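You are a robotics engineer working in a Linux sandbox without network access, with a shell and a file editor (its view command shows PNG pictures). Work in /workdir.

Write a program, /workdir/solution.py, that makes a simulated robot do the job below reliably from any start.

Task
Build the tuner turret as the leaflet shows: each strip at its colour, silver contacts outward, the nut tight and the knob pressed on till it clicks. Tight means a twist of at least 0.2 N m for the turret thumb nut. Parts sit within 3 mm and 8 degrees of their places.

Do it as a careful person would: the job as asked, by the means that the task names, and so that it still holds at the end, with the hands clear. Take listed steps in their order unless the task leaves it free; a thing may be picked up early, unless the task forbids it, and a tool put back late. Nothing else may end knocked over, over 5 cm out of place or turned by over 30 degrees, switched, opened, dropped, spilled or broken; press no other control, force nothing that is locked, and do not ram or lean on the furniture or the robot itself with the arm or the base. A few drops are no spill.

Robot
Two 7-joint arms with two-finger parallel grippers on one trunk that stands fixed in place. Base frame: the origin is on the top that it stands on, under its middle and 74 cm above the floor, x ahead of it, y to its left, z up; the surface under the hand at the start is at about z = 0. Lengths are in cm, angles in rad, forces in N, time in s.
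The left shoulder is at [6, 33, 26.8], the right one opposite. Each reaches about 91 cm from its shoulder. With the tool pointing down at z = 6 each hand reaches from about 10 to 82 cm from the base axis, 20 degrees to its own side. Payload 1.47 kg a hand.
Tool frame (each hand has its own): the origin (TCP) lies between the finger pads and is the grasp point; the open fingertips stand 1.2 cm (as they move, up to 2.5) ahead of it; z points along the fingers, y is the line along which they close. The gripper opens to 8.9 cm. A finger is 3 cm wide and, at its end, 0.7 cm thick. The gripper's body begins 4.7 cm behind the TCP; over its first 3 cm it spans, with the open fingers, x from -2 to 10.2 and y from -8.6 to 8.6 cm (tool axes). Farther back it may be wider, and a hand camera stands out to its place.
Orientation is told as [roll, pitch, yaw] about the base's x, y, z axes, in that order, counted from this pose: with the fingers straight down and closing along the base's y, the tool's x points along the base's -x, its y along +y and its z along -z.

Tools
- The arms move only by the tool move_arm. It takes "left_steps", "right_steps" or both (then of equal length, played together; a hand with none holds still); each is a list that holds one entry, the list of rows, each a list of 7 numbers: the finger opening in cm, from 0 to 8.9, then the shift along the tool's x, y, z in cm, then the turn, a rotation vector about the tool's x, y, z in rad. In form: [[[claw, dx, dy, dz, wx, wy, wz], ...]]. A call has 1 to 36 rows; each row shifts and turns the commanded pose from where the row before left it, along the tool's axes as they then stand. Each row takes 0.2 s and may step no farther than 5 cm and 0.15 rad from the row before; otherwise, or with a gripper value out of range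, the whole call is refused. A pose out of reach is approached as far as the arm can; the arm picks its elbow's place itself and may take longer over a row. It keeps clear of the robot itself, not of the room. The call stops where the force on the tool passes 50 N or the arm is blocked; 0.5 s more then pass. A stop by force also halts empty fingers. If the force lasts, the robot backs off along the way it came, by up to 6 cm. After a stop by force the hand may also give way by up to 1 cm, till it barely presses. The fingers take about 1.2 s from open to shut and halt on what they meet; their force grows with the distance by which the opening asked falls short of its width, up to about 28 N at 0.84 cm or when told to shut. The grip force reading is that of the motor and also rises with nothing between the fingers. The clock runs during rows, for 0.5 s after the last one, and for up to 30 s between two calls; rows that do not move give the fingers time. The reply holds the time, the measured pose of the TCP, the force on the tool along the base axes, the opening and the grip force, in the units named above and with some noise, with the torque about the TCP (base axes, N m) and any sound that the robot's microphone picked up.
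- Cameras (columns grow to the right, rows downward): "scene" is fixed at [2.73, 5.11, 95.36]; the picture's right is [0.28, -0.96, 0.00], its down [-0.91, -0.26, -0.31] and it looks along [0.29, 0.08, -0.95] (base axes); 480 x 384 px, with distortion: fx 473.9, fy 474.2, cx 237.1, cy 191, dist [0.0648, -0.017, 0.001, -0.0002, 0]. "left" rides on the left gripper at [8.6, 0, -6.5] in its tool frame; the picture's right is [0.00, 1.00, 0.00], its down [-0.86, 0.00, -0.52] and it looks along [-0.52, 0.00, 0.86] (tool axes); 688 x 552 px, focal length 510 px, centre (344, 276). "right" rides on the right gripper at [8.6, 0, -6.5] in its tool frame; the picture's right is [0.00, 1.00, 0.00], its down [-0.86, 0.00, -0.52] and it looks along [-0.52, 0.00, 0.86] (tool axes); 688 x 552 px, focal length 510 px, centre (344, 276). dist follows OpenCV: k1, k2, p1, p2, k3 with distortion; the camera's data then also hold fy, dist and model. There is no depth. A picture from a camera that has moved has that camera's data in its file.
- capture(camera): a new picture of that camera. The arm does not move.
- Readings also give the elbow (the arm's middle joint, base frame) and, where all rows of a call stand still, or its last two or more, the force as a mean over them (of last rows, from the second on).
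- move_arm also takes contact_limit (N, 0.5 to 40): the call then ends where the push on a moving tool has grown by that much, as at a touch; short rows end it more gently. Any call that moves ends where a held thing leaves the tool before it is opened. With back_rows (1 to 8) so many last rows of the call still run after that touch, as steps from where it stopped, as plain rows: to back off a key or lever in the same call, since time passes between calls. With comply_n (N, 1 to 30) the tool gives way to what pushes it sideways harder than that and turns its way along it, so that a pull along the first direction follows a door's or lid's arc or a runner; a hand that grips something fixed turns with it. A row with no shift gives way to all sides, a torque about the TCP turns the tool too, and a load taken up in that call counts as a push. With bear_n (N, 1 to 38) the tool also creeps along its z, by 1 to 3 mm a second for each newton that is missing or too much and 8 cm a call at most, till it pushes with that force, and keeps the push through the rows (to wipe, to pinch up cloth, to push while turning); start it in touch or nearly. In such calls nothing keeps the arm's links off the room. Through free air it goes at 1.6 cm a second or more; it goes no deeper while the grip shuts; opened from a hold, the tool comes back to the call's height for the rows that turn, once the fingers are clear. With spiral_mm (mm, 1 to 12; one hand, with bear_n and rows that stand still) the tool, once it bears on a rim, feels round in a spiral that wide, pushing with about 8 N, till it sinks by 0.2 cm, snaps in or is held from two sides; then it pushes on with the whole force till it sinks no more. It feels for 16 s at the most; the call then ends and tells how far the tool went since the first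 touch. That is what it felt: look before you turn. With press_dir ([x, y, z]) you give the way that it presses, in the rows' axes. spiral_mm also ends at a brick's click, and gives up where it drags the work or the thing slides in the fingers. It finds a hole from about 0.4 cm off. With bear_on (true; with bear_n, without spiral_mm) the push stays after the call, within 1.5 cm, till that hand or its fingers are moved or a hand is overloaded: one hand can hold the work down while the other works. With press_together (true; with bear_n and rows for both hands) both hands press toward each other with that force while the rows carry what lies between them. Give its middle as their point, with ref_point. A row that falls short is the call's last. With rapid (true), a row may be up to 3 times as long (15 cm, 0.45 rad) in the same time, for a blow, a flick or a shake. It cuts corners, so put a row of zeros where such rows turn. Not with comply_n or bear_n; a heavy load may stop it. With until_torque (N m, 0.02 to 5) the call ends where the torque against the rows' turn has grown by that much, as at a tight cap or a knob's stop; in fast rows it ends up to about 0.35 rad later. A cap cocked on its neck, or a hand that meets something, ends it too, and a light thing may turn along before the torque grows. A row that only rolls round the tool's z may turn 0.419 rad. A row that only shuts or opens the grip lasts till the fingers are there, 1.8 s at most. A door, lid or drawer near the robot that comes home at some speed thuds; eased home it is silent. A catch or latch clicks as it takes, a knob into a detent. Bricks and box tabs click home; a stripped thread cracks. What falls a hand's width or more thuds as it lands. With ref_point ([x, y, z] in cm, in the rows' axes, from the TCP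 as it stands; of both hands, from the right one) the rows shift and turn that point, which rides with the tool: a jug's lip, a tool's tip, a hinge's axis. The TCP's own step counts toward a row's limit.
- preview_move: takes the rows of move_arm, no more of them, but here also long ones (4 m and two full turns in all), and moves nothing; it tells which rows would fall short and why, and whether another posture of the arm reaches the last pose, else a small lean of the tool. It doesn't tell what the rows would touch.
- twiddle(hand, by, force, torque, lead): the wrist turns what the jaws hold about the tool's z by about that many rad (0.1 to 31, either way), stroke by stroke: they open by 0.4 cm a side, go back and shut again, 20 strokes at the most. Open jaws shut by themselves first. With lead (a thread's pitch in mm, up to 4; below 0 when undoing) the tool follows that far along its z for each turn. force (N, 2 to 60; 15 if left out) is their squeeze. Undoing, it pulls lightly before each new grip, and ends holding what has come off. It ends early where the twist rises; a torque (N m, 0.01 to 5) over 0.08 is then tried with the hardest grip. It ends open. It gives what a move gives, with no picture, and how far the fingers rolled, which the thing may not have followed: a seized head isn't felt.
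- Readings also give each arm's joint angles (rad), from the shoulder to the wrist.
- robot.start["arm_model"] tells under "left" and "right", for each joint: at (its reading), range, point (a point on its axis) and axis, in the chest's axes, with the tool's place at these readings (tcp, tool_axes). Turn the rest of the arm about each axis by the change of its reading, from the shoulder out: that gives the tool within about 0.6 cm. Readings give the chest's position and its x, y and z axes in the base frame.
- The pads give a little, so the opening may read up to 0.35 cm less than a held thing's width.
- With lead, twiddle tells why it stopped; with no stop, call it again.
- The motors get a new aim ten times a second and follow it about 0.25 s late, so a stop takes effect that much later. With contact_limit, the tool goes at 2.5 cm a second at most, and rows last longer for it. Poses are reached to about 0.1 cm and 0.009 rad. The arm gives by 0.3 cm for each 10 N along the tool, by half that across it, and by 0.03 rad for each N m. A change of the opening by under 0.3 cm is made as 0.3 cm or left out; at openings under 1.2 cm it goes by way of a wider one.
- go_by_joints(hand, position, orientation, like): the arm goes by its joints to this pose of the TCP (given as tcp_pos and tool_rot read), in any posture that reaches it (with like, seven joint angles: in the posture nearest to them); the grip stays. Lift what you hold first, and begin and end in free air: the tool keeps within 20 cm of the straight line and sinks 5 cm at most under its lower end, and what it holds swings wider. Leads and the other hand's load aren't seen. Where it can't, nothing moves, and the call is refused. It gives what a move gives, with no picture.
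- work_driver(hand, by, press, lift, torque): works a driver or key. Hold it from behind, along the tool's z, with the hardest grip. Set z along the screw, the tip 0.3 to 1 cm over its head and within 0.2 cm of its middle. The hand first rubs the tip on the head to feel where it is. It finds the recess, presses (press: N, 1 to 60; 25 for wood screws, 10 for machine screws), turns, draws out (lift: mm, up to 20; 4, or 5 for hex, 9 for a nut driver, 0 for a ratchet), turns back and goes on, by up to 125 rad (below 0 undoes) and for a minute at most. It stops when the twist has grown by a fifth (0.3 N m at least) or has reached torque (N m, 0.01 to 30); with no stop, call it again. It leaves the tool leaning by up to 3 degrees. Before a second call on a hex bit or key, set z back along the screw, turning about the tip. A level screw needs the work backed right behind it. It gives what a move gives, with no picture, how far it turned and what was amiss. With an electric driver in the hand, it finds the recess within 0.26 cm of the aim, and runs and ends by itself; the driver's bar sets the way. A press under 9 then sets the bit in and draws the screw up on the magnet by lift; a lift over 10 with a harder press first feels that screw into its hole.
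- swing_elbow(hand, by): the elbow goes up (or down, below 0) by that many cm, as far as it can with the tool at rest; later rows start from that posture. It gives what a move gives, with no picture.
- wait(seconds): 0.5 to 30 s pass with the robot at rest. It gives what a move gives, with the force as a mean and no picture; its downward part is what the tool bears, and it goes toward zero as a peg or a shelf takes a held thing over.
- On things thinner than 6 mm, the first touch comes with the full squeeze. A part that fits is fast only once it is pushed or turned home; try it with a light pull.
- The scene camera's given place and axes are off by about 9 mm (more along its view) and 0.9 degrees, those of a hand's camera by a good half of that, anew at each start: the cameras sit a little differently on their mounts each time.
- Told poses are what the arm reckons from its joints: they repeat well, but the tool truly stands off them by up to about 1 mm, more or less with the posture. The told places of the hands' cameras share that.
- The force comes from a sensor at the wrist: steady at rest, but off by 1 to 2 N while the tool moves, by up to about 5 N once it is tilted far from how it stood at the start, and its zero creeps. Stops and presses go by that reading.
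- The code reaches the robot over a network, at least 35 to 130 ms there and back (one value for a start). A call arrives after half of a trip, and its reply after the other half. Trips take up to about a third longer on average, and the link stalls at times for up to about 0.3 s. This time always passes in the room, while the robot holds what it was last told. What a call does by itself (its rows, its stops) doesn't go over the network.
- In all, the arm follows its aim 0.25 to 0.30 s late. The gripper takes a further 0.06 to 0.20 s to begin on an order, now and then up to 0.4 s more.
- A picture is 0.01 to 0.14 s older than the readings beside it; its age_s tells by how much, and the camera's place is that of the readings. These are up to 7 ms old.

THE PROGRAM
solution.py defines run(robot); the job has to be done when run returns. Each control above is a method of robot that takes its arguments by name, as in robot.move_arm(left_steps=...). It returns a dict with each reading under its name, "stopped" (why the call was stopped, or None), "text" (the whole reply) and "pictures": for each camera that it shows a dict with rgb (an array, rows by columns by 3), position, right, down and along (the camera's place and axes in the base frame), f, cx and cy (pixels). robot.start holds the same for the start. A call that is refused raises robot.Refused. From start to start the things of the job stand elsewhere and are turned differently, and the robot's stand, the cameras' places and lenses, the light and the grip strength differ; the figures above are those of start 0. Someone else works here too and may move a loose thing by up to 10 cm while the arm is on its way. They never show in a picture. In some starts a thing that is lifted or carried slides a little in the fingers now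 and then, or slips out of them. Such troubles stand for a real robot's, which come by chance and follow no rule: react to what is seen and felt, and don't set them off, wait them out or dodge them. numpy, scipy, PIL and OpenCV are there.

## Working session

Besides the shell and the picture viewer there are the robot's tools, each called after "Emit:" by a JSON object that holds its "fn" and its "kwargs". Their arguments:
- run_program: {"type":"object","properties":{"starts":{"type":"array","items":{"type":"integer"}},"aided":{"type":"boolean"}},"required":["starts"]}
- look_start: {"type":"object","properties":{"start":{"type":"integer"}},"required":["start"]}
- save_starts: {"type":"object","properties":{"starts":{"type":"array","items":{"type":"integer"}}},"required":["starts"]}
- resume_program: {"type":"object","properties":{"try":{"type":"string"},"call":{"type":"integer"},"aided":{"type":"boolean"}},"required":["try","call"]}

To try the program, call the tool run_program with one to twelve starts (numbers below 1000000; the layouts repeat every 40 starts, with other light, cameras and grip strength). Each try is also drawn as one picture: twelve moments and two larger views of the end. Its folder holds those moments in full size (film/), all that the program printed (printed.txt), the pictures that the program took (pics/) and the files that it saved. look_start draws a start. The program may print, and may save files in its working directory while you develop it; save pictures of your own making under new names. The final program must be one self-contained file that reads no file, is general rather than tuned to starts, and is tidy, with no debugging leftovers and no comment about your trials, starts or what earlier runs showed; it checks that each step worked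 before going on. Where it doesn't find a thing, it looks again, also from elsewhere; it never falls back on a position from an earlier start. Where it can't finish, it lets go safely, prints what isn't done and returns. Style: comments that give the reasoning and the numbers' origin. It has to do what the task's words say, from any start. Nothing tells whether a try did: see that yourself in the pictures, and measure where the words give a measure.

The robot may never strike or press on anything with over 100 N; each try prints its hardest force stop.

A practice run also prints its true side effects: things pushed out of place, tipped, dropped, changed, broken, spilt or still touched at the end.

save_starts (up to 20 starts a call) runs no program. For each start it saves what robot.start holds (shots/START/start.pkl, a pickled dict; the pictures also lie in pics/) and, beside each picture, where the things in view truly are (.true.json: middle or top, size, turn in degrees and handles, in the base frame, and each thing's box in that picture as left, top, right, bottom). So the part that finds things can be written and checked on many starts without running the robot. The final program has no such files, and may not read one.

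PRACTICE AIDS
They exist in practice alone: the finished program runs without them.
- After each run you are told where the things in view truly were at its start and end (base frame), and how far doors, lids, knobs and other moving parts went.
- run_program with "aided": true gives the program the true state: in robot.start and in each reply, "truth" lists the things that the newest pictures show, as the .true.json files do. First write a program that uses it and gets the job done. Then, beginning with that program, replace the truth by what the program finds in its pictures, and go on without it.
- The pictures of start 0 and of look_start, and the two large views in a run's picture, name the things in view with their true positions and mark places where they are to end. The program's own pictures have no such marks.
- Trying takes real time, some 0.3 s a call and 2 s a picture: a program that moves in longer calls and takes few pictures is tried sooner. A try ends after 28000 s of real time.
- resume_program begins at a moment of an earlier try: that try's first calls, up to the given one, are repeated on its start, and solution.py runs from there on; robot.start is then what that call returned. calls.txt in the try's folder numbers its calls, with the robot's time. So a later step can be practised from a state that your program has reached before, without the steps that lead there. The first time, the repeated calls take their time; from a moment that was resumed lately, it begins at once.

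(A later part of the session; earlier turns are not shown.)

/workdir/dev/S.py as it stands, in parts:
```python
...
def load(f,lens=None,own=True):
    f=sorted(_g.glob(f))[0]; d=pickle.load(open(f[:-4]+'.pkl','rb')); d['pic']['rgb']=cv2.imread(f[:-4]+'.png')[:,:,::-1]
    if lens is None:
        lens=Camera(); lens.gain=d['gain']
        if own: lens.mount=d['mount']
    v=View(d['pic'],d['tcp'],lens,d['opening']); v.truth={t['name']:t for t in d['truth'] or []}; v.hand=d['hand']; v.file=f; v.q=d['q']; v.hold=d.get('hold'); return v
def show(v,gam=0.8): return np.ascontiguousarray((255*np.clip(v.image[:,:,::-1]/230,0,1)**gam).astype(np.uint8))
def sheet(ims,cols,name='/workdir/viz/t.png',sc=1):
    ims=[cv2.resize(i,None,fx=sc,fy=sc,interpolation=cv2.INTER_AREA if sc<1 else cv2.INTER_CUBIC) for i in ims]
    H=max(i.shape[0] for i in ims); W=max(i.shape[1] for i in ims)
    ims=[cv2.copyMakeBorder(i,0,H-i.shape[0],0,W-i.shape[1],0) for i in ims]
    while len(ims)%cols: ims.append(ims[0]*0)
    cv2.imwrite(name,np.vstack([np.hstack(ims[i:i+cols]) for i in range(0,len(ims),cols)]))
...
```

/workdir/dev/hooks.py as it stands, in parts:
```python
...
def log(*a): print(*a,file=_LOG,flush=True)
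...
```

Emit:
{"fn": "run_program", "kwargs": {"starts": [41,42,44,45,46,47,49,51,52,53], "aided": true}}

```text
start 41: the program ran to its end; ended at 1244 s after 805 calls; force stops 0; side effects: none; picture: runs/035_start41/film.png
truly, at the start (base frame, cm): red channel strip middle [30.0, 19.4, 3.9], turned -71.0 degrees; orange channel strip middle [21.4, 29.2, 3.9], turned -71.0 degrees; yellow channel strip middle [27.4, 27.0, 3.9], turned -71.0 degrees; green channel strip middle [33.5, 24.8, 3.9], turned -71.0 degrees; blue channel strip middle [25.2, 17.8, 3.9], turned -71.0 degrees; purple channel strip middle [30.9, 32.3, 3.9], turned -71.0 degrees; grey channel strip middle [22.7, 25.4, 3.9], turned -71.0 degrees; white channel strip middle [28.7, 23.2, 3.9], turned -71.0 degrees; brown channel strip middle [34.7, 21.0, 3.9], turned -71.0 degrees; black channel strip middle [26.2, 30.7, 3.9], turned -71.0 degrees; pink channel strip middle [32.2, 28.5, 3.9], turned -71.0 degrees; teal channel strip middle [24.0, 21.6, 3.9], turned -71.0 degrees; retaining plate middle [2.8, -10.3, 0.7], turned -117.0 degrees; detent star middle [28.1, -10.8, 0.6], turned -29.0 degrees; nylon collar middle [4.2, 9.3, 0.5], turned -25.0 degrees; turret thumb nut middle [21.1, -13.1, 0.7], turned -112.0 degrees
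truly, at the end (base frame, cm): red channel strip middle [18.7, 3.0, 6.2], turned -90.0 degrees; orange channel strip middle [19.1, 4.7, 6.2], turned -119.0 degrees; yellow channel strip middle [20.4, 5.9, 6.2], turned -149.0 degrees; green channel strip middle [22.0, 6.3, 6.2], turned 180.0 degrees; blue channel strip middle [23.7, 5.8, 6.2], turned 152.0 degrees; purple channel strip middle [24.9, 4.7, 6.2], turned 121.0 degrees; grey channel strip middle [25.3, 3.0, 6.2], turned 90.0 degrees; white channel strip middle [24.8, 1.3, 6.2], turned 59.0 degrees; brown channel strip middle [23.6, 0.1, 6.2], turned 30.0 degrees; black channel strip middle [22.0, -0.3, 6.2], turned -1.0 degrees; pink channel strip middle [20.4, 0.1, 6.2], turned -31.0 degrees; teal channel strip middle [19.1, 1.3, 6.2], turned -59.0 degrees; retaining plate middle [2.8, -10.3, 0.7], turned -117.0 degrees; detent star middle [28.1, -10.8, 0.6], turned -29.0 degrees; nylon collar middle [4.2, 9.3, 0.5], turned -25.0 degrees; turret thumb nut middle [21.1, -13.1, 0.7], turned -112.0 degrees

start 42: the program ran to its end; ended at 1428 s after 882 calls; force stops 0; side effects: none; picture: runs/035_start42/film.png
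truly, at the start (base frame, cm): red channel strip middle [26.1, 39.4, 3.9], turned -94.0 degrees; orange channel strip middle [22.1, 51.7, 3.9], turned -94.0 degrees; yellow channel strip middle [26.8, 47.3, 3.9], turned -94.0 degrees; green channel strip middle [31.4, 43.0, 3.9], turned -94.0 degrees; blue channel strip middle [21.1, 39.8, 3.9], turned -94.0 degrees; purple channel strip middle [32.1, 50.9, 3.9], turned -94.0 degrees; grey channel strip middle [21.8, 47.7, 3.9], turned -94.0 degrees; white channel strip middle [26.4, 43.4, 3.9], turned -94.0 degrees; brown channel strip middle [31.1, 39.0, 3.9], turned -94.0 degrees; black channel strip middle [27.1, 51.3, 3.9], turned -94.0 degrees; pink channel strip middle [31.7, 46.9, 3.9], turned -94.0 degrees; teal channel strip middle [21.5, 43.7, 3.9], turned -94.0 degrees; retaining plate middle [34.9, 13.1, 0.7], turned -121.0 degrees; detent star middle [44.0, 38.7, 0.6], turned 170.0 degrees; nylon collar middle [38.4, 29.7, 0.5], turned 78.0 degrees; channel knob middle [24.8, 7.8, 1.0], turned -124.0 degrees
truly, at the end (base frame, cm): red channel strip middle [23.7, 28.0, 6.2], turned -91.0 degrees; orange channel strip middle [24.1, 29.6, 6.2], turned -119.0 degrees; yellow channel strip middle [25.4, 30.8, 6.2], turned -151.0 degrees; green channel strip middle [27.0, 31.3, 6.2], turned -177.0 degrees; blue channel strip middle [28.6, 30.8, 6.2], turned 149.0 degrees; purple channel strip middle [29.9, 29.6, 6.2], turned 121.0 degrees; grey channel strip middle [30.3, 28.0, 6.2], turned 92.0 degrees; white channel strip middle [29.9, 26.3, 6.2], turned 60.0 degrees; brown channel strip middle [28.6, 25.2, 6.2], turned 30.0 degrees; black channel strip middle [27.0, 24.7, 6.2], turned -2.0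 degrees; pink channel strip middle [25.4, 25.1, 6.2], turned -30.0 degrees; teal channel strip middle [24.2, 26.3, 6.2], turned -58.0 degrees; retaining plate middle [34.9, 13.1, 0.7], turned -121.0 degrees; detent star middle [44.0, 38.7, 0.6], turned 170.0 degrees; nylon collar middle [38.4, 29.7, 0.5], turned 78.0 degrees; turret thumb nut middle [5.3, 21.5, 0.7], turned -128.0 degrees

start 44: the program ran to its end; ended at 2021 s after 1108 calls; force stops 0; side effects: none; picture: runs/035_start44/film.png
truly, at the start (base frame, cm): red channel strip middle [29.5, 43.6, 3.9], turned -109.0 degrees; orange channel strip middle [28.6, 56.6, 3.9], turned -109.0 degrees; yellow channel strip middle [32.0, 51.2, 3.9], turned -109.0 degrees; green channel strip middle [35.5, 45.8, 3.9], turned -109.0 degrees; blue channel strip middle [24.7, 45.2, 3.9], turned -109.0 degrees; purple channel strip middle [38.0, 53.4, 3.9], turned -109.0 degrees; grey channel strip middle [27.3, 52.8, 3.9], turned -109.0 degrees; white channel strip middle [30.7, 47.4, 3.9], turned -109.0 degrees; brown channel strip middle [34.2, 42.0, 3.9], turned -109.0 degrees; black channel strip middle [33.3, 55.0, 3.9], turned -109.0 degrees; pink channel strip middle [36.7, 49.6, 3.9], turned -109.0 degrees; teal channel strip middle [26.0, 49.0, 3.9], turned -109.0 degrees; retaining plate middle [38.3, 5.0, 0.7], turned -66.0 degrees; detent star middle [20.1, 6.2, 0.6], turned -161.0 degrees; nylon collar middle [35.2, 18.0, 0.5], turned -26.0 degrees; channel knob middle [32.1, 12.9, 1.0], turned 172.0 degrees
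truly, at the end (base frame, cm): red channel strip middle [23.7, 28.0, 6.2], turned -89.0 degrees; orange channel strip middle [24.2, 29.7, 6.2], turned -119.0 degrees; yellow channel strip middle [25.4, 30.9, 6.2], turned -151.0 degrees; green channel strip middle [27.0, 31.3, 6.2], turned -177.0 degrees; blue channel strip middle [28.7, 30.8, 6.2], turned 152.0 degrees; purple channel strip middle [29.8, 29.7, 6.2], turned 120.0 degrees; grey channel strip middle [30.3, 28.0, 6.2], turned 90.0 degrees; white channel strip middle [29.9, 26.3, 6.2], turned 60.0 degrees; brown channel strip middle [28.7, 25.2, 6.2], turned 28.0 degrees; black channel strip middle [27.0, 24.7, 6.2], turned 1.0 degrees; pink channel strip middle [25.4, 25.1, 6.2], turned -30.0 degrees; teal channel strip middle [24.1, 26.3, 6.2], turned -60.0 degrees; detent star middle [20.1, 6.2, 0.6], turned -161.0 degrees; nylon collar middle [35.2, 18.0, 0.5], turned -26.0 degrees; channel knob middle [32.1, 12.9, 1.0], turned 172.0 degrees; turret drum middle [27.0, 28.0, 8.1], turned -90.0 degrees

start 45: the program ran to its end; ended at 1570 s after 844 calls; force stops 0; side effects: none; picture: runs/035_start45/film.png
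truly, at the start (base frame, cm): red channel strip middle [24.6, 24.2, 3.9], turned -93.0 degrees; orange channel strip middle [20.1, 36.4, 3.9], turned -93.0 degrees; yellow channel strip middle [24.9, 32.2, 3.9], turned -93.0 degrees; green channel strip middle [29.7, 28.0, 3.9], turned -93.0 degrees; blue channel strip middle [19.6, 24.4, 3.9], turned -93.0 degrees; purple channel strip middle [30.1, 35.9, 3.9], turned -93.0 degrees; grey channel strip middle [19.9, 32.4, 3.9], turned -93.0 degrees; white channel strip middle [24.7, 28.2, 3.9], turned -93.0 degrees; brown channel strip middle [29.6, 24.0, 3.9], turned -93.0 degrees; black channel strip middle [25.1, 36.2, 3.9], turned -93.0 degrees; pink channel strip middle [29.9, 32.0, 3.9], turned -93.0 degrees; teal channel strip middle [19.7, 28.4, 3.9], turned -93.0 degrees; retaining plate middle [23.1, -10.0, 0.7], turned -175.0 degrees; detent star middle [30.7, -14.4, 0.6], turned -175.0 degrees; nylon collar middle [36.5, 16.5, 0.5], turned -134.0 degrees; turret thumb nut middle [15.0, -1.8, 0.7], turned 125.0 degrees
truly, at the end (base frame, cm): red channel strip middle [23.7, 8.0, 6.2], turned -89.0 degrees; orange channel strip middle [24.1, 9.6, 6.2], turned -120.0 degrees; yellow channel strip middle [25.4, 10.8, 6.2], turned -150.0 degrees; green channel strip middle [27.0, 11.3, 6.2], turned -179.0 degrees; blue channel strip middle [28.7, 10.8, 6.2], turned 151.0 degrees; purple channel strip middle [29.9, 9.6, 6.2], turned 123.0 degrees; grey channel strip middle [30.3, 8.0, 6.2], turned 90.0 degrees; white channel strip middle [29.8, 6.4, 6.2], turned 60.0 degrees; brown channel strip middle [28.7, 5.2, 6.2], turned 30.0 degrees; black channel strip middle [27.0, 4.7, 6.2], turned 0.0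 degrees; pink channel strip middle [25.3, 5.1, 6.2], turned -27.0 degrees; teal channel strip middle [32.8, 15.8, 0.6], turned -88.0 degrees; retaining plate middle [23.1, -10.0, 0.7], turned -175.0 degrees; detent star middle [30.7, -14.4, 0.6], turned -175.0 degrees; nylon collar middle [37.5, 17.6, 0.5], turned 150.0 degrees; turret thumb nut middle [15.0, -1.8, 0.7], turned 125.0 degrees
teal strip the teal strip can't be stood up

start 46: the program ran to its end; ended at 1240 s after 802 calls; force stops 0; side effects: none; picture: runs/035_start46/film.png
truly, at the start (base frame, cm): red channel strip middle [18.3, 43.1, 3.9], turned -123.0 degrees; orange channel strip middle [20.7, 55.9, 3.9], turned -123.0 degrees; yellow channel strip middle [22.7, 49.8, 3.9], turned -123.0 degrees; green channel strip middle [24.6, 43.7, 3.9], turned -123.0 degrees; blue channel strip middle [14.1, 45.8, 3.9], turned -123.0 degrees; purple channel strip middle [29.0, 50.3, 3.9], turned -123.0 degrees; grey channel strip middle [18.5, 52.5, 3.9], turned -123.0 degrees; white channel strip middle [20.5, 46.4, 3.9], turned -123.0 degrees; brown channel strip middle [22.4, 40.3, 3.9], turned -123.0 degrees; black channel strip middle [24.9, 53.1, 3.9], turned -123.0 degrees; pink channel strip middle [26.8, 47.0, 3.9], turned -123.0 degrees; teal channel strip middle [16.3, 49.2, 3.9], turned -123.0 degrees; retaining plate middle [38.0, 2.3, 0.7], turned 75.0 degrees; detent star middle [41.3, 29.2, 0.6], turned 63.0 degrees; nylon collar middle [29.8, 14.1, 0.5], turned -54.0 degrees; turret thumb nut middle [23.3, 9.1, 0.7], turned 52.0 degrees
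truly, at the end (base frame, cm): red channel strip middle [23.7, 28.0, 6.2], turned -90.0 degrees; orange channel strip middle [24.2, 29.6, 6.2], turned -120.0 degrees; yellow channel strip middle [25.3, 30.9, 6.2], turned -150.0 degrees; green channel strip middle [27.0, 31.3, 6.2], turned 180.0 degrees; blue channel strip middle [28.6, 30.8, 6.2], turned 150.0 degrees; purple channel strip middle [29.9, 29.6, 6.2], turned 121.0 degrees; grey channel strip middle [30.3, 28.0, 6.2], turned 91.0 degrees; white channel strip middle [29.9, 26.3, 6.2], turned 61.0 degrees; brown channel strip middle [28.7, 25.1, 6.2], turned 30.0 degrees; black channel strip middle [27.0, 24.7, 6.2], turned 2.0 degrees; pink channel strip middle [25.4, 25.2, 6.2], turned -30.0 degrees; teal channel strip middle [24.1, 26.4, 6.2], turned -60.0 degrees; retaining plate middle [38.0, 2.3, 0.7], turned 75.0 degrees; detent star middle [41.3, 29.2, 0.6], turned 63.0 degrees; nylon collar middle [29.8, 14.1, 0.5], turned -54.0 degrees; turret thumb nut middle [23.3, 9.1, 0.7], turned 52.0 degrees

start 47: the program ran to its end; ended at 1419 s after 834 calls; force stops 0; side effects: none; picture: runs/035_start47/film.png
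truly, at the start (base frame, cm): red channel strip middle [23.1, 22.1, 3.9], turned -87.0 degrees; yellow channel strip middle [22.7, 30.0, 3.9], turned -87.0 degrees; green channel strip middle [27.9, 26.3, 3.9], turned -87.0 degrees; blue channel strip middle [18.1, 21.8, 3.9], turned -87.0 degrees; purple channel strip middle [27.5, 34.3, 3.9], turned -87.0 degrees; grey channel strip middle [17.7, 29.8, 3.9], turned -87.0 degrees; white channel strip middle [22.9, 26.1, 3.9], turned -87.0 degrees; brown channel strip middle [28.1, 22.3, 3.9], turned -87.0 degrees; black channel strip middle [22.5, 34.0, 3.9], turned -87.0 degrees; pink channel strip middle [27.7, 30.3, 3.9], turned -87.0 degrees; teal channel strip middle [17.9, 25.8, 3.9], turned -87.0 degrees; retaining plate middle [27.7, -17.3, 0.7], turned 111.0 degrees; detent star middle [35.5, -7.8, 0.6], turned -4.0 degrees; nylon collar middle [25.3, -8.3, 0.5], turned 102.0 degrees; turret thumb nut middle [9.9, 6.3, 0.7], turned -166.0 degrees; channel knob middle [12.4, -7.6, 1.0], turned 127.0 degrees
truly, at the end (base frame, cm): red channel strip middle [23.7, 8.0, 6.2], turned -90.0 degrees; orange channel strip middle [24.1, 9.7, 6.2], turned -120.0 degrees; yellow channel strip middle [25.3, 10.9, 6.2], turned -150.0 degrees; green channel strip middle [27.0, 11.3, 6.2], turned 177.0 degrees; blue channel strip middle [28.6, 10.8, 6.2], turned 149.0 degrees; purple channel strip middle [29.9, 9.7, 6.2], turned 120.0 degrees; grey channel strip middle [30.3, 8.0, 6.2], turned 90.0 degrees; white channel strip middle [29.9, 6.4, 6.2], turned 59.0 degrees; brown channel strip middle [28.6, 5.2, 6.2], turned 30.0 degrees; black channel strip middle [27.0, 4.7, 6.2], turned 0.0 degrees; pink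 channel strip middle [25.4, 5.1, 6.2], turned -28.0 degrees; teal channel strip middle [24.2, 6.4, 6.2], turned -60.0 degrees; retaining plate middle [27.7, -17.3, 0.7], turned 111.0 degrees; detent star middle [35.5, -7.8, 0.6], turned -4.0 degrees; nylon collar middle [25.3, -8.3, 0.5], turned 102.0 degrees; turret thumb nut middle [9.9, 6.3, 0.7], turned -166.0 degrees

start 49: the program ran to its end; ended at 1153 s after 723 calls; force stops 0; side effects: none; picture: runs/035_start49/film.png
truly, at the start (base frame, cm): red channel strip middle [30.6, 32.3, 3.9], turned -115.0 degrees; orange channel strip middle [31.2, 45.3, 3.9], turned -115.0 degrees; yellow channel strip middle [34.0, 39.5, 3.9], turned -115.0 degrees; green channel strip middle [36.8, 33.7, 3.9], turned -115.0 degrees; blue channel strip middle [26.1, 34.4, 3.9], turned -115.0 degrees; purple channel strip middle [40.3, 41.0, 3.9], turned -115.0 degrees; grey channel strip middle [29.5, 41.6, 3.9], turned -115.0 degrees; white channel strip middle [32.3, 35.9, 3.9], turned -115.0 degrees; brown channel strip middle [35.1, 30.1, 3.9], turned -115.0 degrees; black channel strip middle [35.7, 43.1, 3.9], turned -115.0 degrees; pink channel strip middle [38.5, 37.4, 3.9], turned -115.0 degrees; teal channel strip middle [27.8, 38.0, 3.9], turned -115.0 degrees; retaining plate middle [25.0, 0.2, 0.7], turned -79.0 degrees; detent star middle [40.5, -9.0, 0.6], turned 177.0 degrees; nylon collar middle [34.8, -5.2, 0.5], turned 102.0 degrees; turret thumb nut middle [16.0, 18.7, 0.7], turned 127.0 degrees
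truly, at the end (base frame, cm): red channel strip middle [23.7, 18.0, 6.2], turned -90.0 degrees; orange channel strip middle [24.2, 19.6, 6.2], turned -120.0 degrees; yellow channel strip middle [25.3, 20.9, 6.2], turned -150.0 degrees; green channel strip middle [27.0, 21.3, 6.2], turned 179.0 degrees; blue channel strip middle [28.6, 20.8, 6.2], turned 149.0 degrees; purple channel strip middle [29.9, 19.6, 6.2], turned 120.0 degrees; grey channel strip middle [30.3, 18.0, 6.2], turned 90.0 degrees; white channel strip middle [29.8, 16.3, 6.2], turned 60.0 degrees; brown channel strip middle [28.7, 15.2, 6.2], turned 27.0 degrees; black channel strip middle [27.0, 14.7, 6.2], turned 1.0 degrees; pink channel strip middle [25.4, 15.2, 6.2], turned -30.0 degrees; teal channel strip middle [24.1, 16.3, 6.2], turned -60.0 degrees; retaining plate middle [25.0, 0.2, 0.7], turned -79.0 degrees; turret thumb nut middle [16.0, 18.7, 0.7], turned 127.0 degrees; channel knob middle [4.9, 9.4, 1.0], turned 47.0 degrees; turret drum middle [27.0, 18.0, 8.1], turned -90.0 degrees

start 51: the program ran to its end; ended at 1115 s after 669 calls; force stops 0; side effects: none; picture: runs/035_start51/film.png
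truly, at the start (base frame, cm): red channel strip middle [28.9, 23.9, 3.9], turned -89.0 degrees; orange channel strip middle [23.7, 35.8, 3.9], turned -89.0 degrees; yellow channel strip middle [28.8, 31.9, 3.9], turned -89.0 degrees; green channel strip middle [33.9, 28.0, 3.9], turned -89.0 degrees; blue channel strip middle [23.9, 23.8, 3.9], turned -89.0 degrees; purple channel strip middle [33.7, 36.0, 3.9], turned -89.0 degrees; grey channel strip middle [23.8, 31.8, 3.9], turned -89.0 degrees; white channel strip middle [28.9, 27.9, 3.9], turned -89.0 degrees; brown channel strip middle [33.9, 24.0, 3.9], turned -89.0 degrees; black channel strip middle [28.7, 35.9, 3.9], turned -89.0 degrees; pink channel strip middle [33.8, 32.0, 3.9], turned -89.0 degrees; teal channel strip middle [23.9, 27.8, 3.9], turned -89.0 degrees; retaining plate middle [32.8, -12.6, 0.7], turned -147.0 degrees; detent star middle [39.4, 8.1, 0.6], turned -41.0 degrees; nylon collar middle [39.9, 19.6, 0.5], turned -130.0 degrees; turret thumb nut middle [12.9, 8.1, 0.7], turned 158.0 degrees
truly, at the end (base frame, cm): red channel strip middle [23.7, 8.0, 6.2], turned -91.0 degrees; orange channel strip middle [24.1, 9.6, 6.2], turned -122.0 degrees; yellow channel strip middle [25.3, 10.9, 6.2], turned -150.0 degrees; green channel strip middle [27.0, 11.3, 6.2], turned -180.0 degrees; blue channel strip middle [29.5, 15.8, 0.6], turned 97.0 degrees; purple channel strip middle [29.8, 9.7, 6.2], turned 119.0 degrees; grey channel strip middle [30.3, 8.0, 6.2], turned 91.0 degrees; white channel strip middle [29.8, 6.4, 6.2], turned 61.0 degrees; brown channel strip middle [28.6, 5.2, 6.2], turned 30.0 degrees; black channel strip middle [27.0, 4.7, 6.2], turned 2.0 degrees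; pink channel strip middle [25.4, 5.1, 6.2], turned -29.0 degrees; teal channel strip middle [24.2, 6.3, 6.2], turned -63.0 degrees; retaining plate middle [32.8, -12.6, 0.7], turned -147.0 degrees; detent star middle [39.4, 8.1, 0.6], turned -41.0 degrees; nylon collar middle [39.9, 19.6, 0.5], turned -130.0 degrees; turret drum middle [27.0, 8.0, 8.1], turned -90.0 degrees
blue strip the fingers can't get at the blue strip

start 52: the program ran to its end; ended at 1154 s after 734 calls; force stops 0; side effects: none; picture: runs/035_start52/film.png
truly, at the start (base frame, cm): red channel strip middle [29.0, 25.1, 3.9], turned -75.0 degrees; orange channel strip middle [21.1, 35.4, 3.9], turned -75.0 degrees; yellow channel strip middle [27.0, 32.8, 3.9], turned -75.0 degrees; green channel strip middle [32.8, 30.2, 3.9], turned -75.0 degrees; blue channel strip middle [24.2, 23.8, 3.9], turned -75.0 degrees; purple channel strip middle [30.8, 38.0, 3.9], turned -75.0 degrees; grey channel strip middle [22.1, 31.5, 3.9], turned -75.0 degrees; white channel strip middle [28.0, 29.0, 3.9], turned -75.0 degrees; brown channel strip middle [33.9, 26.4, 3.9], turned -75.0 degrees; black channel strip middle [25.9, 36.7, 3.9], turned -75.0 degrees; pink channel strip middle [31.8, 34.1, 3.9], turned -75.0 degrees; teal channel strip middle [23.2, 27.7, 3.9], turned -75.0 degrees; retaining plate middle [31.7, -6.2, 0.7], turned -47.0 degrees; detent star middle [40.7, 9.9, 0.6], turned 31.0 degrees; nylon collar middle [8.5, 20.4, 0.5], turned -94.0 degrees; turret thumb nut middle [22.0, -10.7, 0.7], turned -155.0 degrees
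truly, at the end (base frame, cm): red channel strip middle [23.7, 8.0, 6.2], turned -90.0 degrees; orange channel strip middle [24.2, 9.7, 6.2], turned -120.0 degrees; yellow channel strip middle [25.4, 10.8, 6.2], turned -150.0 degrees; green channel strip middle [27.0, 11.3, 6.2], turned 180.0 degrees; blue channel strip middle [28.6, 10.8, 6.2], turned 150.0 degrees; purple channel strip middle [29.9, 9.6, 6.2], turned 116.0 degrees; grey channel strip middle [30.3, 8.0, 6.2], turned 92.0 degrees; white channel strip middle [29.9, 6.4, 6.2], turned 60.0 degrees; brown channel strip middle [28.7, 5.2, 6.2], turned 30.0 degrees; black channel strip middle [27.0, 4.7, 6.2], turned 2.0 degrees; pink channel strip middle [25.3, 5.2, 6.2], turned -29.0 degrees; teal channel strip middle [24.2, 6.3, 6.2], turned -61.0 degrees; retaining plate middle [31.7, -6.2, 0.7], turned -47.0 degrees; detent star middle [40.7, 9.9, 0.6], turned 31.0 degrees; nylon collar middle [8.5, 20.4, 0.5], turned -94.0 degrees; turret thumb nut middle [22.0, -10.7, 0.7], turned -155.0 degrees

start 53: the program ran to its end; ended at 1485 s after 909 calls; force stops 0; side effects: none; picture: runs/035_start53/film.png
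truly, at the start (base frame, cm): red channel strip middle [23.5, 38.9, 3.9], turned -85.0 degrees; orange channel strip middle [17.4, 50.4, 3.9], turned -85.0 degrees; yellow channel strip middle [22.7, 46.9, 3.9], turned -85.0 degrees; green channel strip middle [28.1, 43.4, 3.9], turned -85.0 degrees; blue channel strip middle [18.5, 38.4, 3.9], turned -85.0 degrees; purple channel strip middle [27.3, 51.3, 3.9], turned -85.0 degrees; grey channel strip middle [17.7, 46.4, 3.9], turned -85.0 degrees; white channel strip middle [23.1, 42.9, 3.9], turned -85.0 degrees; brown channel strip middle [28.4, 39.4, 3.9], turned -85.0 degrees; black channel strip middle [22.3, 50.9, 3.9], turned -85.0 degrees; pink channel strip middle [27.7, 47.4, 3.9], turned -85.0 degrees; teal channel strip middle [18.1, 42.4, 3.9], turned -85.0 degrees; retaining plate middle [42.0, 33.9, 0.7], turned -154.0 degrees; detent star middle [35.0, 14.9, 0.6], turned 142.0 degrees; channel knob middle [42.5, 19.9, 1.0], turned 52.0 degrees; ion trap middle [30.7, -6.5, 0.5], turned 0.0 degrees
truly, at the end (base frame, cm): red channel strip middle [23.7, 28.0, 6.2], turned -92.0 degrees; orange channel strip middle [24.1, 29.7, 6.2], turned -119.0 degrees; yellow channel strip middle [25.4, 30.9, 6.2], turned -150.0 degrees; green channel strip middle [27.0, 31.3, 6.2], turned 180.0 degrees; blue channel strip middle [28.6, 30.8, 6.2], turned 151.0 degrees; purple channel strip middle [29.8, 29.6, 6.2], turned 120.0 degrees; grey channel strip middle [30.3, 28.0, 6.2], turned 91.0 degrees; white channel strip middle [29.9, 26.4, 6.2], turned 58.0 degrees; brown channel strip middle [28.7, 25.1, 6.2], turned 30.0 degrees; black channel strip middle [27.0, 24.7, 6.2], turned 0.0 degrees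; pink channel strip middle [25.4, 25.1, 6.2], turned -30.0 degrees; teal channel strip middle [24.1, 26.4, 6.2], turned -61.0 degrees; retaining plate middle [42.0, 33.9, 0.7], turned -154.0 degrees; detent star middle [35.0, 14.9, 0.6], turned 142.0 degrees; nylon collar middle [17.2, 22.2, 0.5], turned 71.0 degrees; turret thumb nut middle [8.3, 19.1, 0.7], turned 114.0 degrees
```

```bash
cd /workdir; cat > dev/drops.sh <<'EOF'
#!/bin/bash
for d in "$@"; do echo "## $d"; python - $d <<'PY'
import sys,re
out=None
for l in open(sys.argv[1]+'/log.txt'):
    if l.startswith('DROP'): 
        if out: print(out)
        out=l.split()[1]+' h'+l.split()[4]+':'
    elif out is None:
        if l.startswith(('SETBACK','TROUBLE')): print('   extra',l[:100].strip())
    elif l.startswith('STRAY'):
        m=re.match(r'STRAY (\w+) strip score ([\d.]+) side (\d) hole (\w+) \[(.*?)\]',l); p=m[5].split()
        out+=f" see({m[2]} s{m[3]}{' hole' if m[4]=='True' else ''} {float(p[0]):.0f},{float(p[1]):.0f},{float(p[2]):.1f})"
    elif l.startswith('stray'): out+=' '+l.split()[1][0]+l.split()[2]
    elif l.startswith('SETBACK') and not (out.endswith(':')): out+=' !'+('missed' if 'missed' in l else 'met' if 'met' in l else 'slip' if 'slipped' in l else l[8:40])
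    elif l.startswith('TROUBLE'): print(out,'XX',l[8:50].strip()); out=None
    elif l.startswith('FITTED'): print(out,'OK'); out=None
PY
done
EOF
chmod +x dev/drops.sh; dev/drops.sh runs/035*
```

```text
## runs/035_start41
yellow h6.8: see(2.22 s3 24,28,3.6) rlay see(2.42 s3 35,7,0.6) rstand OK
purple h10.7: see(2.16 s2 31,28,3.4) rlay see(2.28 s2 35,7,0.4) rstand OK
brown h17.6: see(1.77 s2 33,13,0.4) lstand OK
teal h15.3: see(2.02 s0 hole 24,22,3.9) OK
## runs/035_start42
orange h8.3: see(1.73 s2 23,52,5.6) lstand !missed see(2.12 s0 hole 22,52,3.9) OK
blue h14.5: see(2.43 s0 12,44,0.6) lstand !met see(2.45 s0 12,44,0.6) llay see(2.18 s0 31,4,0.6) lstand !missed see(2.31 s0 37,8,0.6) lstand OK
white h9.4: see(1.57 s0 hole 27,43,3.9) OK
pink h11.6: see(2.05 s0 30,54,0.6) llay see(2.41 s0 31,4,0.6) lstand OK
## runs/035_start44
yellow h11.4: see(1.97 s1 37,51,3.6) llay see(2.14 s1 30,5,0.6) llay see(2.11 s1 30,5,0.6) llay see(2.15 s1 30,5,0.6) llay see(2.15 s1 30,4,0.6) llay !missed see(2.14 s1 21,1,0.6) rstand OK
purple h11.9: see(2.19 s2 30,63,0.4) llay see(2.2 s2 30,5,0.4) lstand OK
brown h17.6: see(1.69 s1 49,41,0.6) llay see(1.85 s1 30,5,0.6) rstand OK
teal h17.6: see(2.06 s1 24,38,0.6) llay see(2.08 s1 30,5,0.6) lstand OK
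## runs/035_start45
yellow h8.3: see(2.06 s0 hole 25,32,3.9) OK
purple h6.2: see(1.94 s0 hole 30,36,3.9) OK
brown h12.3: see(1.71 s0 hole 30,24,3.9) OK
teal h17.6: see(2.41 s0 33,16,0.6) llay !met see(2.36 s0 33,16,0.6) llay !met see(2.35 s0 33,16,0.6) llay !met see(2.4 s0 33,16,0.6) llay !met see(2.27 s0 33,16,0.6) llay !met see(2.26 s0 33,16,0.6) rlay !met see(2.26 s0 33,16,0.6) rlay !met see(2.39 s0 33,16,0.6) rlay !met XX the teal strip can't be stood up
## runs/035_start46
orange h13.8: see(1.84 s2 22,54,3.4) llay see(1.91 s2 30,5,0.4) rstand OK
blue h17.6: see(2.14 s0 30,42,0.6) lstand OK
white h7.8: see(1.87 s1 24,50,3.6) llay see(1.97 s1 30,5,0.6) lstand OK
pink h11.9: see(2.18 s3 25,52,3.6) lstand OK
## runs/035_start47
red h14.9: see(2.24 s0 20,23,3.6) llay see(2.3 s0 19,-4,0.6) rstand OK
green h17.6: see(2.08 s1 34,23,0.6) llay see(1.97 s1 19,-4,0.6) rstand OK
grey h15.3: see(2.19 s0 24,42,0.6) llay see(2.12 s0 19,-4,0.6) lstand OK
black h17.6: see(1.95 s2 27,28,3.4) rstand OK
## runs/035_start49
red h17.6: see(2.26 s0 27,28,0.6) llay see(2.18 s0 33,5,0.6) lstand OK
green h17.6: see(2.02 s0 32,24,2.0) llay see(2.1 s0 33,5,0.6) lstand OK
grey h17.6: see(1.75 s2 31,38,5.9) lstand OK
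black h15.0: see(1.58 s0 hole 36,43,3.9) OK
## runs/035_start51
orange h17.6: see(1.81 s2 28,9,8.3) lstand OK
blue h17.6: see(2.11 s0 30,16,0.6) XX the fingers can't get at the blue strip
white h8.6: see(1.95 s1 26,29,3.6) llay see(1.82 s1 39,0,0.6) rstand OK
pink h7.9: see(1.69 s0 hole 34,32,3.9) OK
## runs/035_start52
red h17.0: see(2.34 s0 43,21,0.6) lstand OK
green h12.1: see(1.68 s3 33,29,5.3) lstand OK
grey h8.9: see(1.55 s2 23,32,5.7) lstand OK
   extra SETBACK the white strip isn't where it was
black h17.6: see(1.76 s0 31,14,4.8) OK
## runs/035_start53
yellow h17.6: see(2.37 s0 30,36,0.6) llay see(2.31 s0 30,5,0.6) lstand !slip see(2.29 s0 28,5,0.6) lstand OK
purple h5.7: see(1.79 s1 28,52,5.6) lstand !slip see(1.59 s0 17,50,6.4) OK
   extra SETBACK the grey strip isn't where it was
brown h13.3: see(1.32 s1 25,36,2.9) llay see(1.52 s1 30,5,0.6) rstand OK
teal h7.2: see(1.7 s0 hole 18,43,3.9) OK
```

```bash
cd /workdir && awk '/^DROP teal/{f=1} f' runs/035_start45/log.txt | grep "^STRAY\|^stray\|contact_limit" | cut -c1-230; awk '/^DROP yellow/{f=1} /^FITTED yellow/{f=0} f' runs/035_start44/log.txt | grep "^STRAY\|^stray\|^handy\|no route\|^refused\|^travel" | cut -c1-150 | grep -v "^travel.*xx" | awk '/^handy/{p=1} /^STRAY/{print;p=0;next} /^stray/{print;p=0;next} p'
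```

```text
STRAY teal strip score 2.41 side 0 hole False [32.86 15.83  0.6  -3.11  1.57] err [0.06 0.03 0.  ] tilt 90 90
stray left lay 1.15 1.1 [35.75 15.91  2.66] [0.   0.   0.03] [31.6 -4.8  0. ] 0.0
  move_arm left t=868.8 p=[35.74, 15.94, 3.54] F=[0.3, 0.3, 1.5] o=2.16 {'contact_limit': 6} ["stopped in row 16 (left hand): the force on the tool changed by as much as was asked; the commanded pose now lies on the row's line, as
STRAY teal strip score 2.36 side 0 hole False [32.86 15.83  0.6  -3.11  1.57] err [0.06 0.03 0.  ] tilt 90 90
stray left lay 6.8 2.8 [32.83 16.73  2.12] [ 0.    0.   -1.54] [31.6 -4.8  0. ] 5.24
  move_arm left t=967.2 p=[32.9, 16.76, 2.61] F=[-0.3, 0.7, 2.2] o=7.8 {'contact_limit': 6} ["stopped in row 17 (left hand): the force on the tool changed by as much as was asked; the commanded pose now lies on the row's line, as 
STRAY teal strip score 2.35 side 0 hole False [32.86 15.81  0.6  -3.11  1.57] err [0.06 0.01 0.  ] tilt 90 90
stray left lay 1.15 5.7 [36.31 15.9   2.98] [ 0.    0.26 -3.11] [31.6 -4.8  0. ] 0.0
  move_arm left t=1069.2 p=[36.34, 15.88, 3.48] F=[0.3, 0.5, 1.5] o=2.16 {'contact_limit': 6} ["stopped in row 16 (left hand): the force on the tool changed by as much as was asked; the commanded pose now lies on the row's line, a
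STRAY teal strip score 2.4 side 0 hole False [32.85 15.83  0.6  -3.11  1.57] err [0.05 0.03 0.  ] tilt 90 90
stray left lay 6.8 6.8 [32.82 16.73  2.12] [ 0.    0.   -1.54] [31.6 -4.8  0. ] 5.24
  move_arm left t=1176.0 p=[32.88, 16.69, 2.63] F=[0.0, 0.5, 3.4] o=7.75 {'contact_limit': 6} ["stopped in row 17 (left hand): the force on the tool changed by as much as was asked; the commanded pose now lies on the row's line, a
STRAY teal strip score 2.27 side 0 hole False [32.86 15.83  0.6  -3.11  1.57] err [0.06 0.03 0.  ] tilt 90 90
stray left lay 1.15 9.4 [35.76 15.91  2.66] [0.   0.   0.03] [31.6 -4.8  0. ] 0.0
  move_arm left t=1278.7 p=[35.78, 15.93, 3.53] F=[0.6, 0.5, 0.9] o=2.12 {'contact_limit': 6} ["stopped in row 16 (left hand): the force on the tool changed by as much as was asked; the commanded pose now lies on the row's line, a
STRAY teal strip score 2.26 side 0 hole False [32.86 15.85  0.6  -3.11  1.57] err [0.06 0.05 0.  ] tilt 90 90
stray right lay 6.8 10.8 [32.83 16.75  2.12] [ 0.    0.   -1.54] [31.6 -4.8  0. ] 2.62
  move_arm right t=1387.9 p=[32.98, 16.85, 2.58] F=[0.3, -1.8, 4.4] o=7.84 {'contact_limit': 6} 
STRAY teal strip score 2.26 side 0 hole False [32.9  15.81  0.6  -3.11  1.57] err [0.1  0.01 0.  ] tilt 90 90
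stray right lay 1.15 13.1 [35.8  15.89  2.66] [0.   0.   0.03] [31.6 -4.8  0. ] 0.0
  move_arm right t=1477.2 p=[35.8, 15.98, 3.6] F=[-0.8, -0.9, 0.5] o=2.07 {'contact_limit': 6} ["stopped in row 16 (right hand): the force on the tool changed by as much as was asked; the commanded pose now lies on the row's line,
STRAY teal strip score 2.39 side 0 hole False [32.93 15.82  0.6   3.16  1.57] err [0.13 0.02 0.  ] tilt 90 90
stray right lay 6.8 14.8 [32.91 16.72  2.12] [ 0.    0.   -1.55] [31.6 -4.8  0. ] 2.62
  move_arm right t=1565.6 p=[33.02, 16.81, 2.66] F=[-1.1, -1.1, 1.6] o=7.75 {'contact_limit': 6} ["stopped in row 17 (right hand): the force on the tool changed by as much as was asked; the commanded pose now lies on the row's lin
STRAY yellow strip score 1.97 side 1 hole False [37.06 51.47  3.6   0.26  1.57] err [ 0.06 -0.03  0.  ] tilt 90 90
handy [29.6  4.6  0. ] [0, 150, 300, 90]
travel left 1.1 1.4 [-1.73 -0.59  1.8   1.71 -2.55 -1.33 -0.3 ]
stray left lay 1.2 1.1 [41.12 52.54  5.68] [-0.    0.    0.26] [29.6  4.6  0. ] 0.0
STRAY yellow strip score 2.14 side 1 hole False [29.74  4.57  0.6   0.02  1.57] err [ 0.04 -0.03  0.  ] tilt 90 90
handy [29.6  4.6  0. ] [0, 150, 300, 90]
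travel left 0.7 0.9 [-1.77  0.55  1.31  1.83  2.58 -1.22 -0.3 ]
stray left lay 1.2 0.7 [32.44  4.63  2.68] [-0.    0.    0.02] [29.6  4.6  0. ] 0.0
STRAY yellow strip score 2.11 side 1 hole False [29.59  4.55  0.6   0.03  1.57] err [-0.01 -0.05  0.  ] tilt 90 90
handy [29.6  4.6  0. ] [0, 150, 300, 90]
travel left 0.7 0.9 [-1.78  0.56  1.33  1.84  2.56 -1.22 -0.3 ]
stray left lay 1.2 0.7 [32.29  4.64  2.68] [-0.    0.    0.03] [29.6  4.6  0. ] 0.0
STRAY yellow strip score 2.15 side 1 hole False [29.7   4.55  0.6   0.03  1.57] err [ 0.   -0.05  0.  ] tilt 90 90
handy [29.6  4.6  0. ] [0, 150, 300, 90]
travel left 0.7 0.9 [-1.77  0.55  1.32  1.83  2.57 -1.22 -0.3 ]
stray left lay 1.2 0.7 [32.4   4.62  2.68] [-0.    0.    0.03] [29.6  4.6  0. ] 0.0
STRAY yellow strip score 2.15 side 1 hole False [29.63  4.5   0.6   0.04  1.57] err [ 0.03 -0.    0.  ] tilt 90 90
handy [29.6  4.6  0. ] [0, 150, 300, 90]
travel left 0.7 0.9 [-1.78  0.56  1.33  1.83  2.56 -1.22 -0.3 ]
stray left lay 1.2 0.7 [32.33  4.6   2.68] [-0.    0.    0.04] [29.6  4.6  0. ] 0.0
STRAY yellow strip score 2.14 side 1 hole False [21.08  0.58  0.6   0.04  1.57] err [ 0.08 -0.02  0.  ] tilt 90 90
stray right stand 1.2 1.9 [24.47  0.72  2.98] [-0.    0.79  0.04] [32.07 51.15  0.5 ] 2.82
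```

```bash
cd /workdir && python - <<'EOF'
exec(open('dev/S.py').read())
fs=sorted(_g.glob('runs/035_start45/v*dropteal.png'))[3:6]+sorted(_g.glob('runs/035_start51/v*dropblue.png'))[3:6]
sheet([show(load(f)) for f in fs],3,sc=0.7)
EOF
```

```text
(no output)
```

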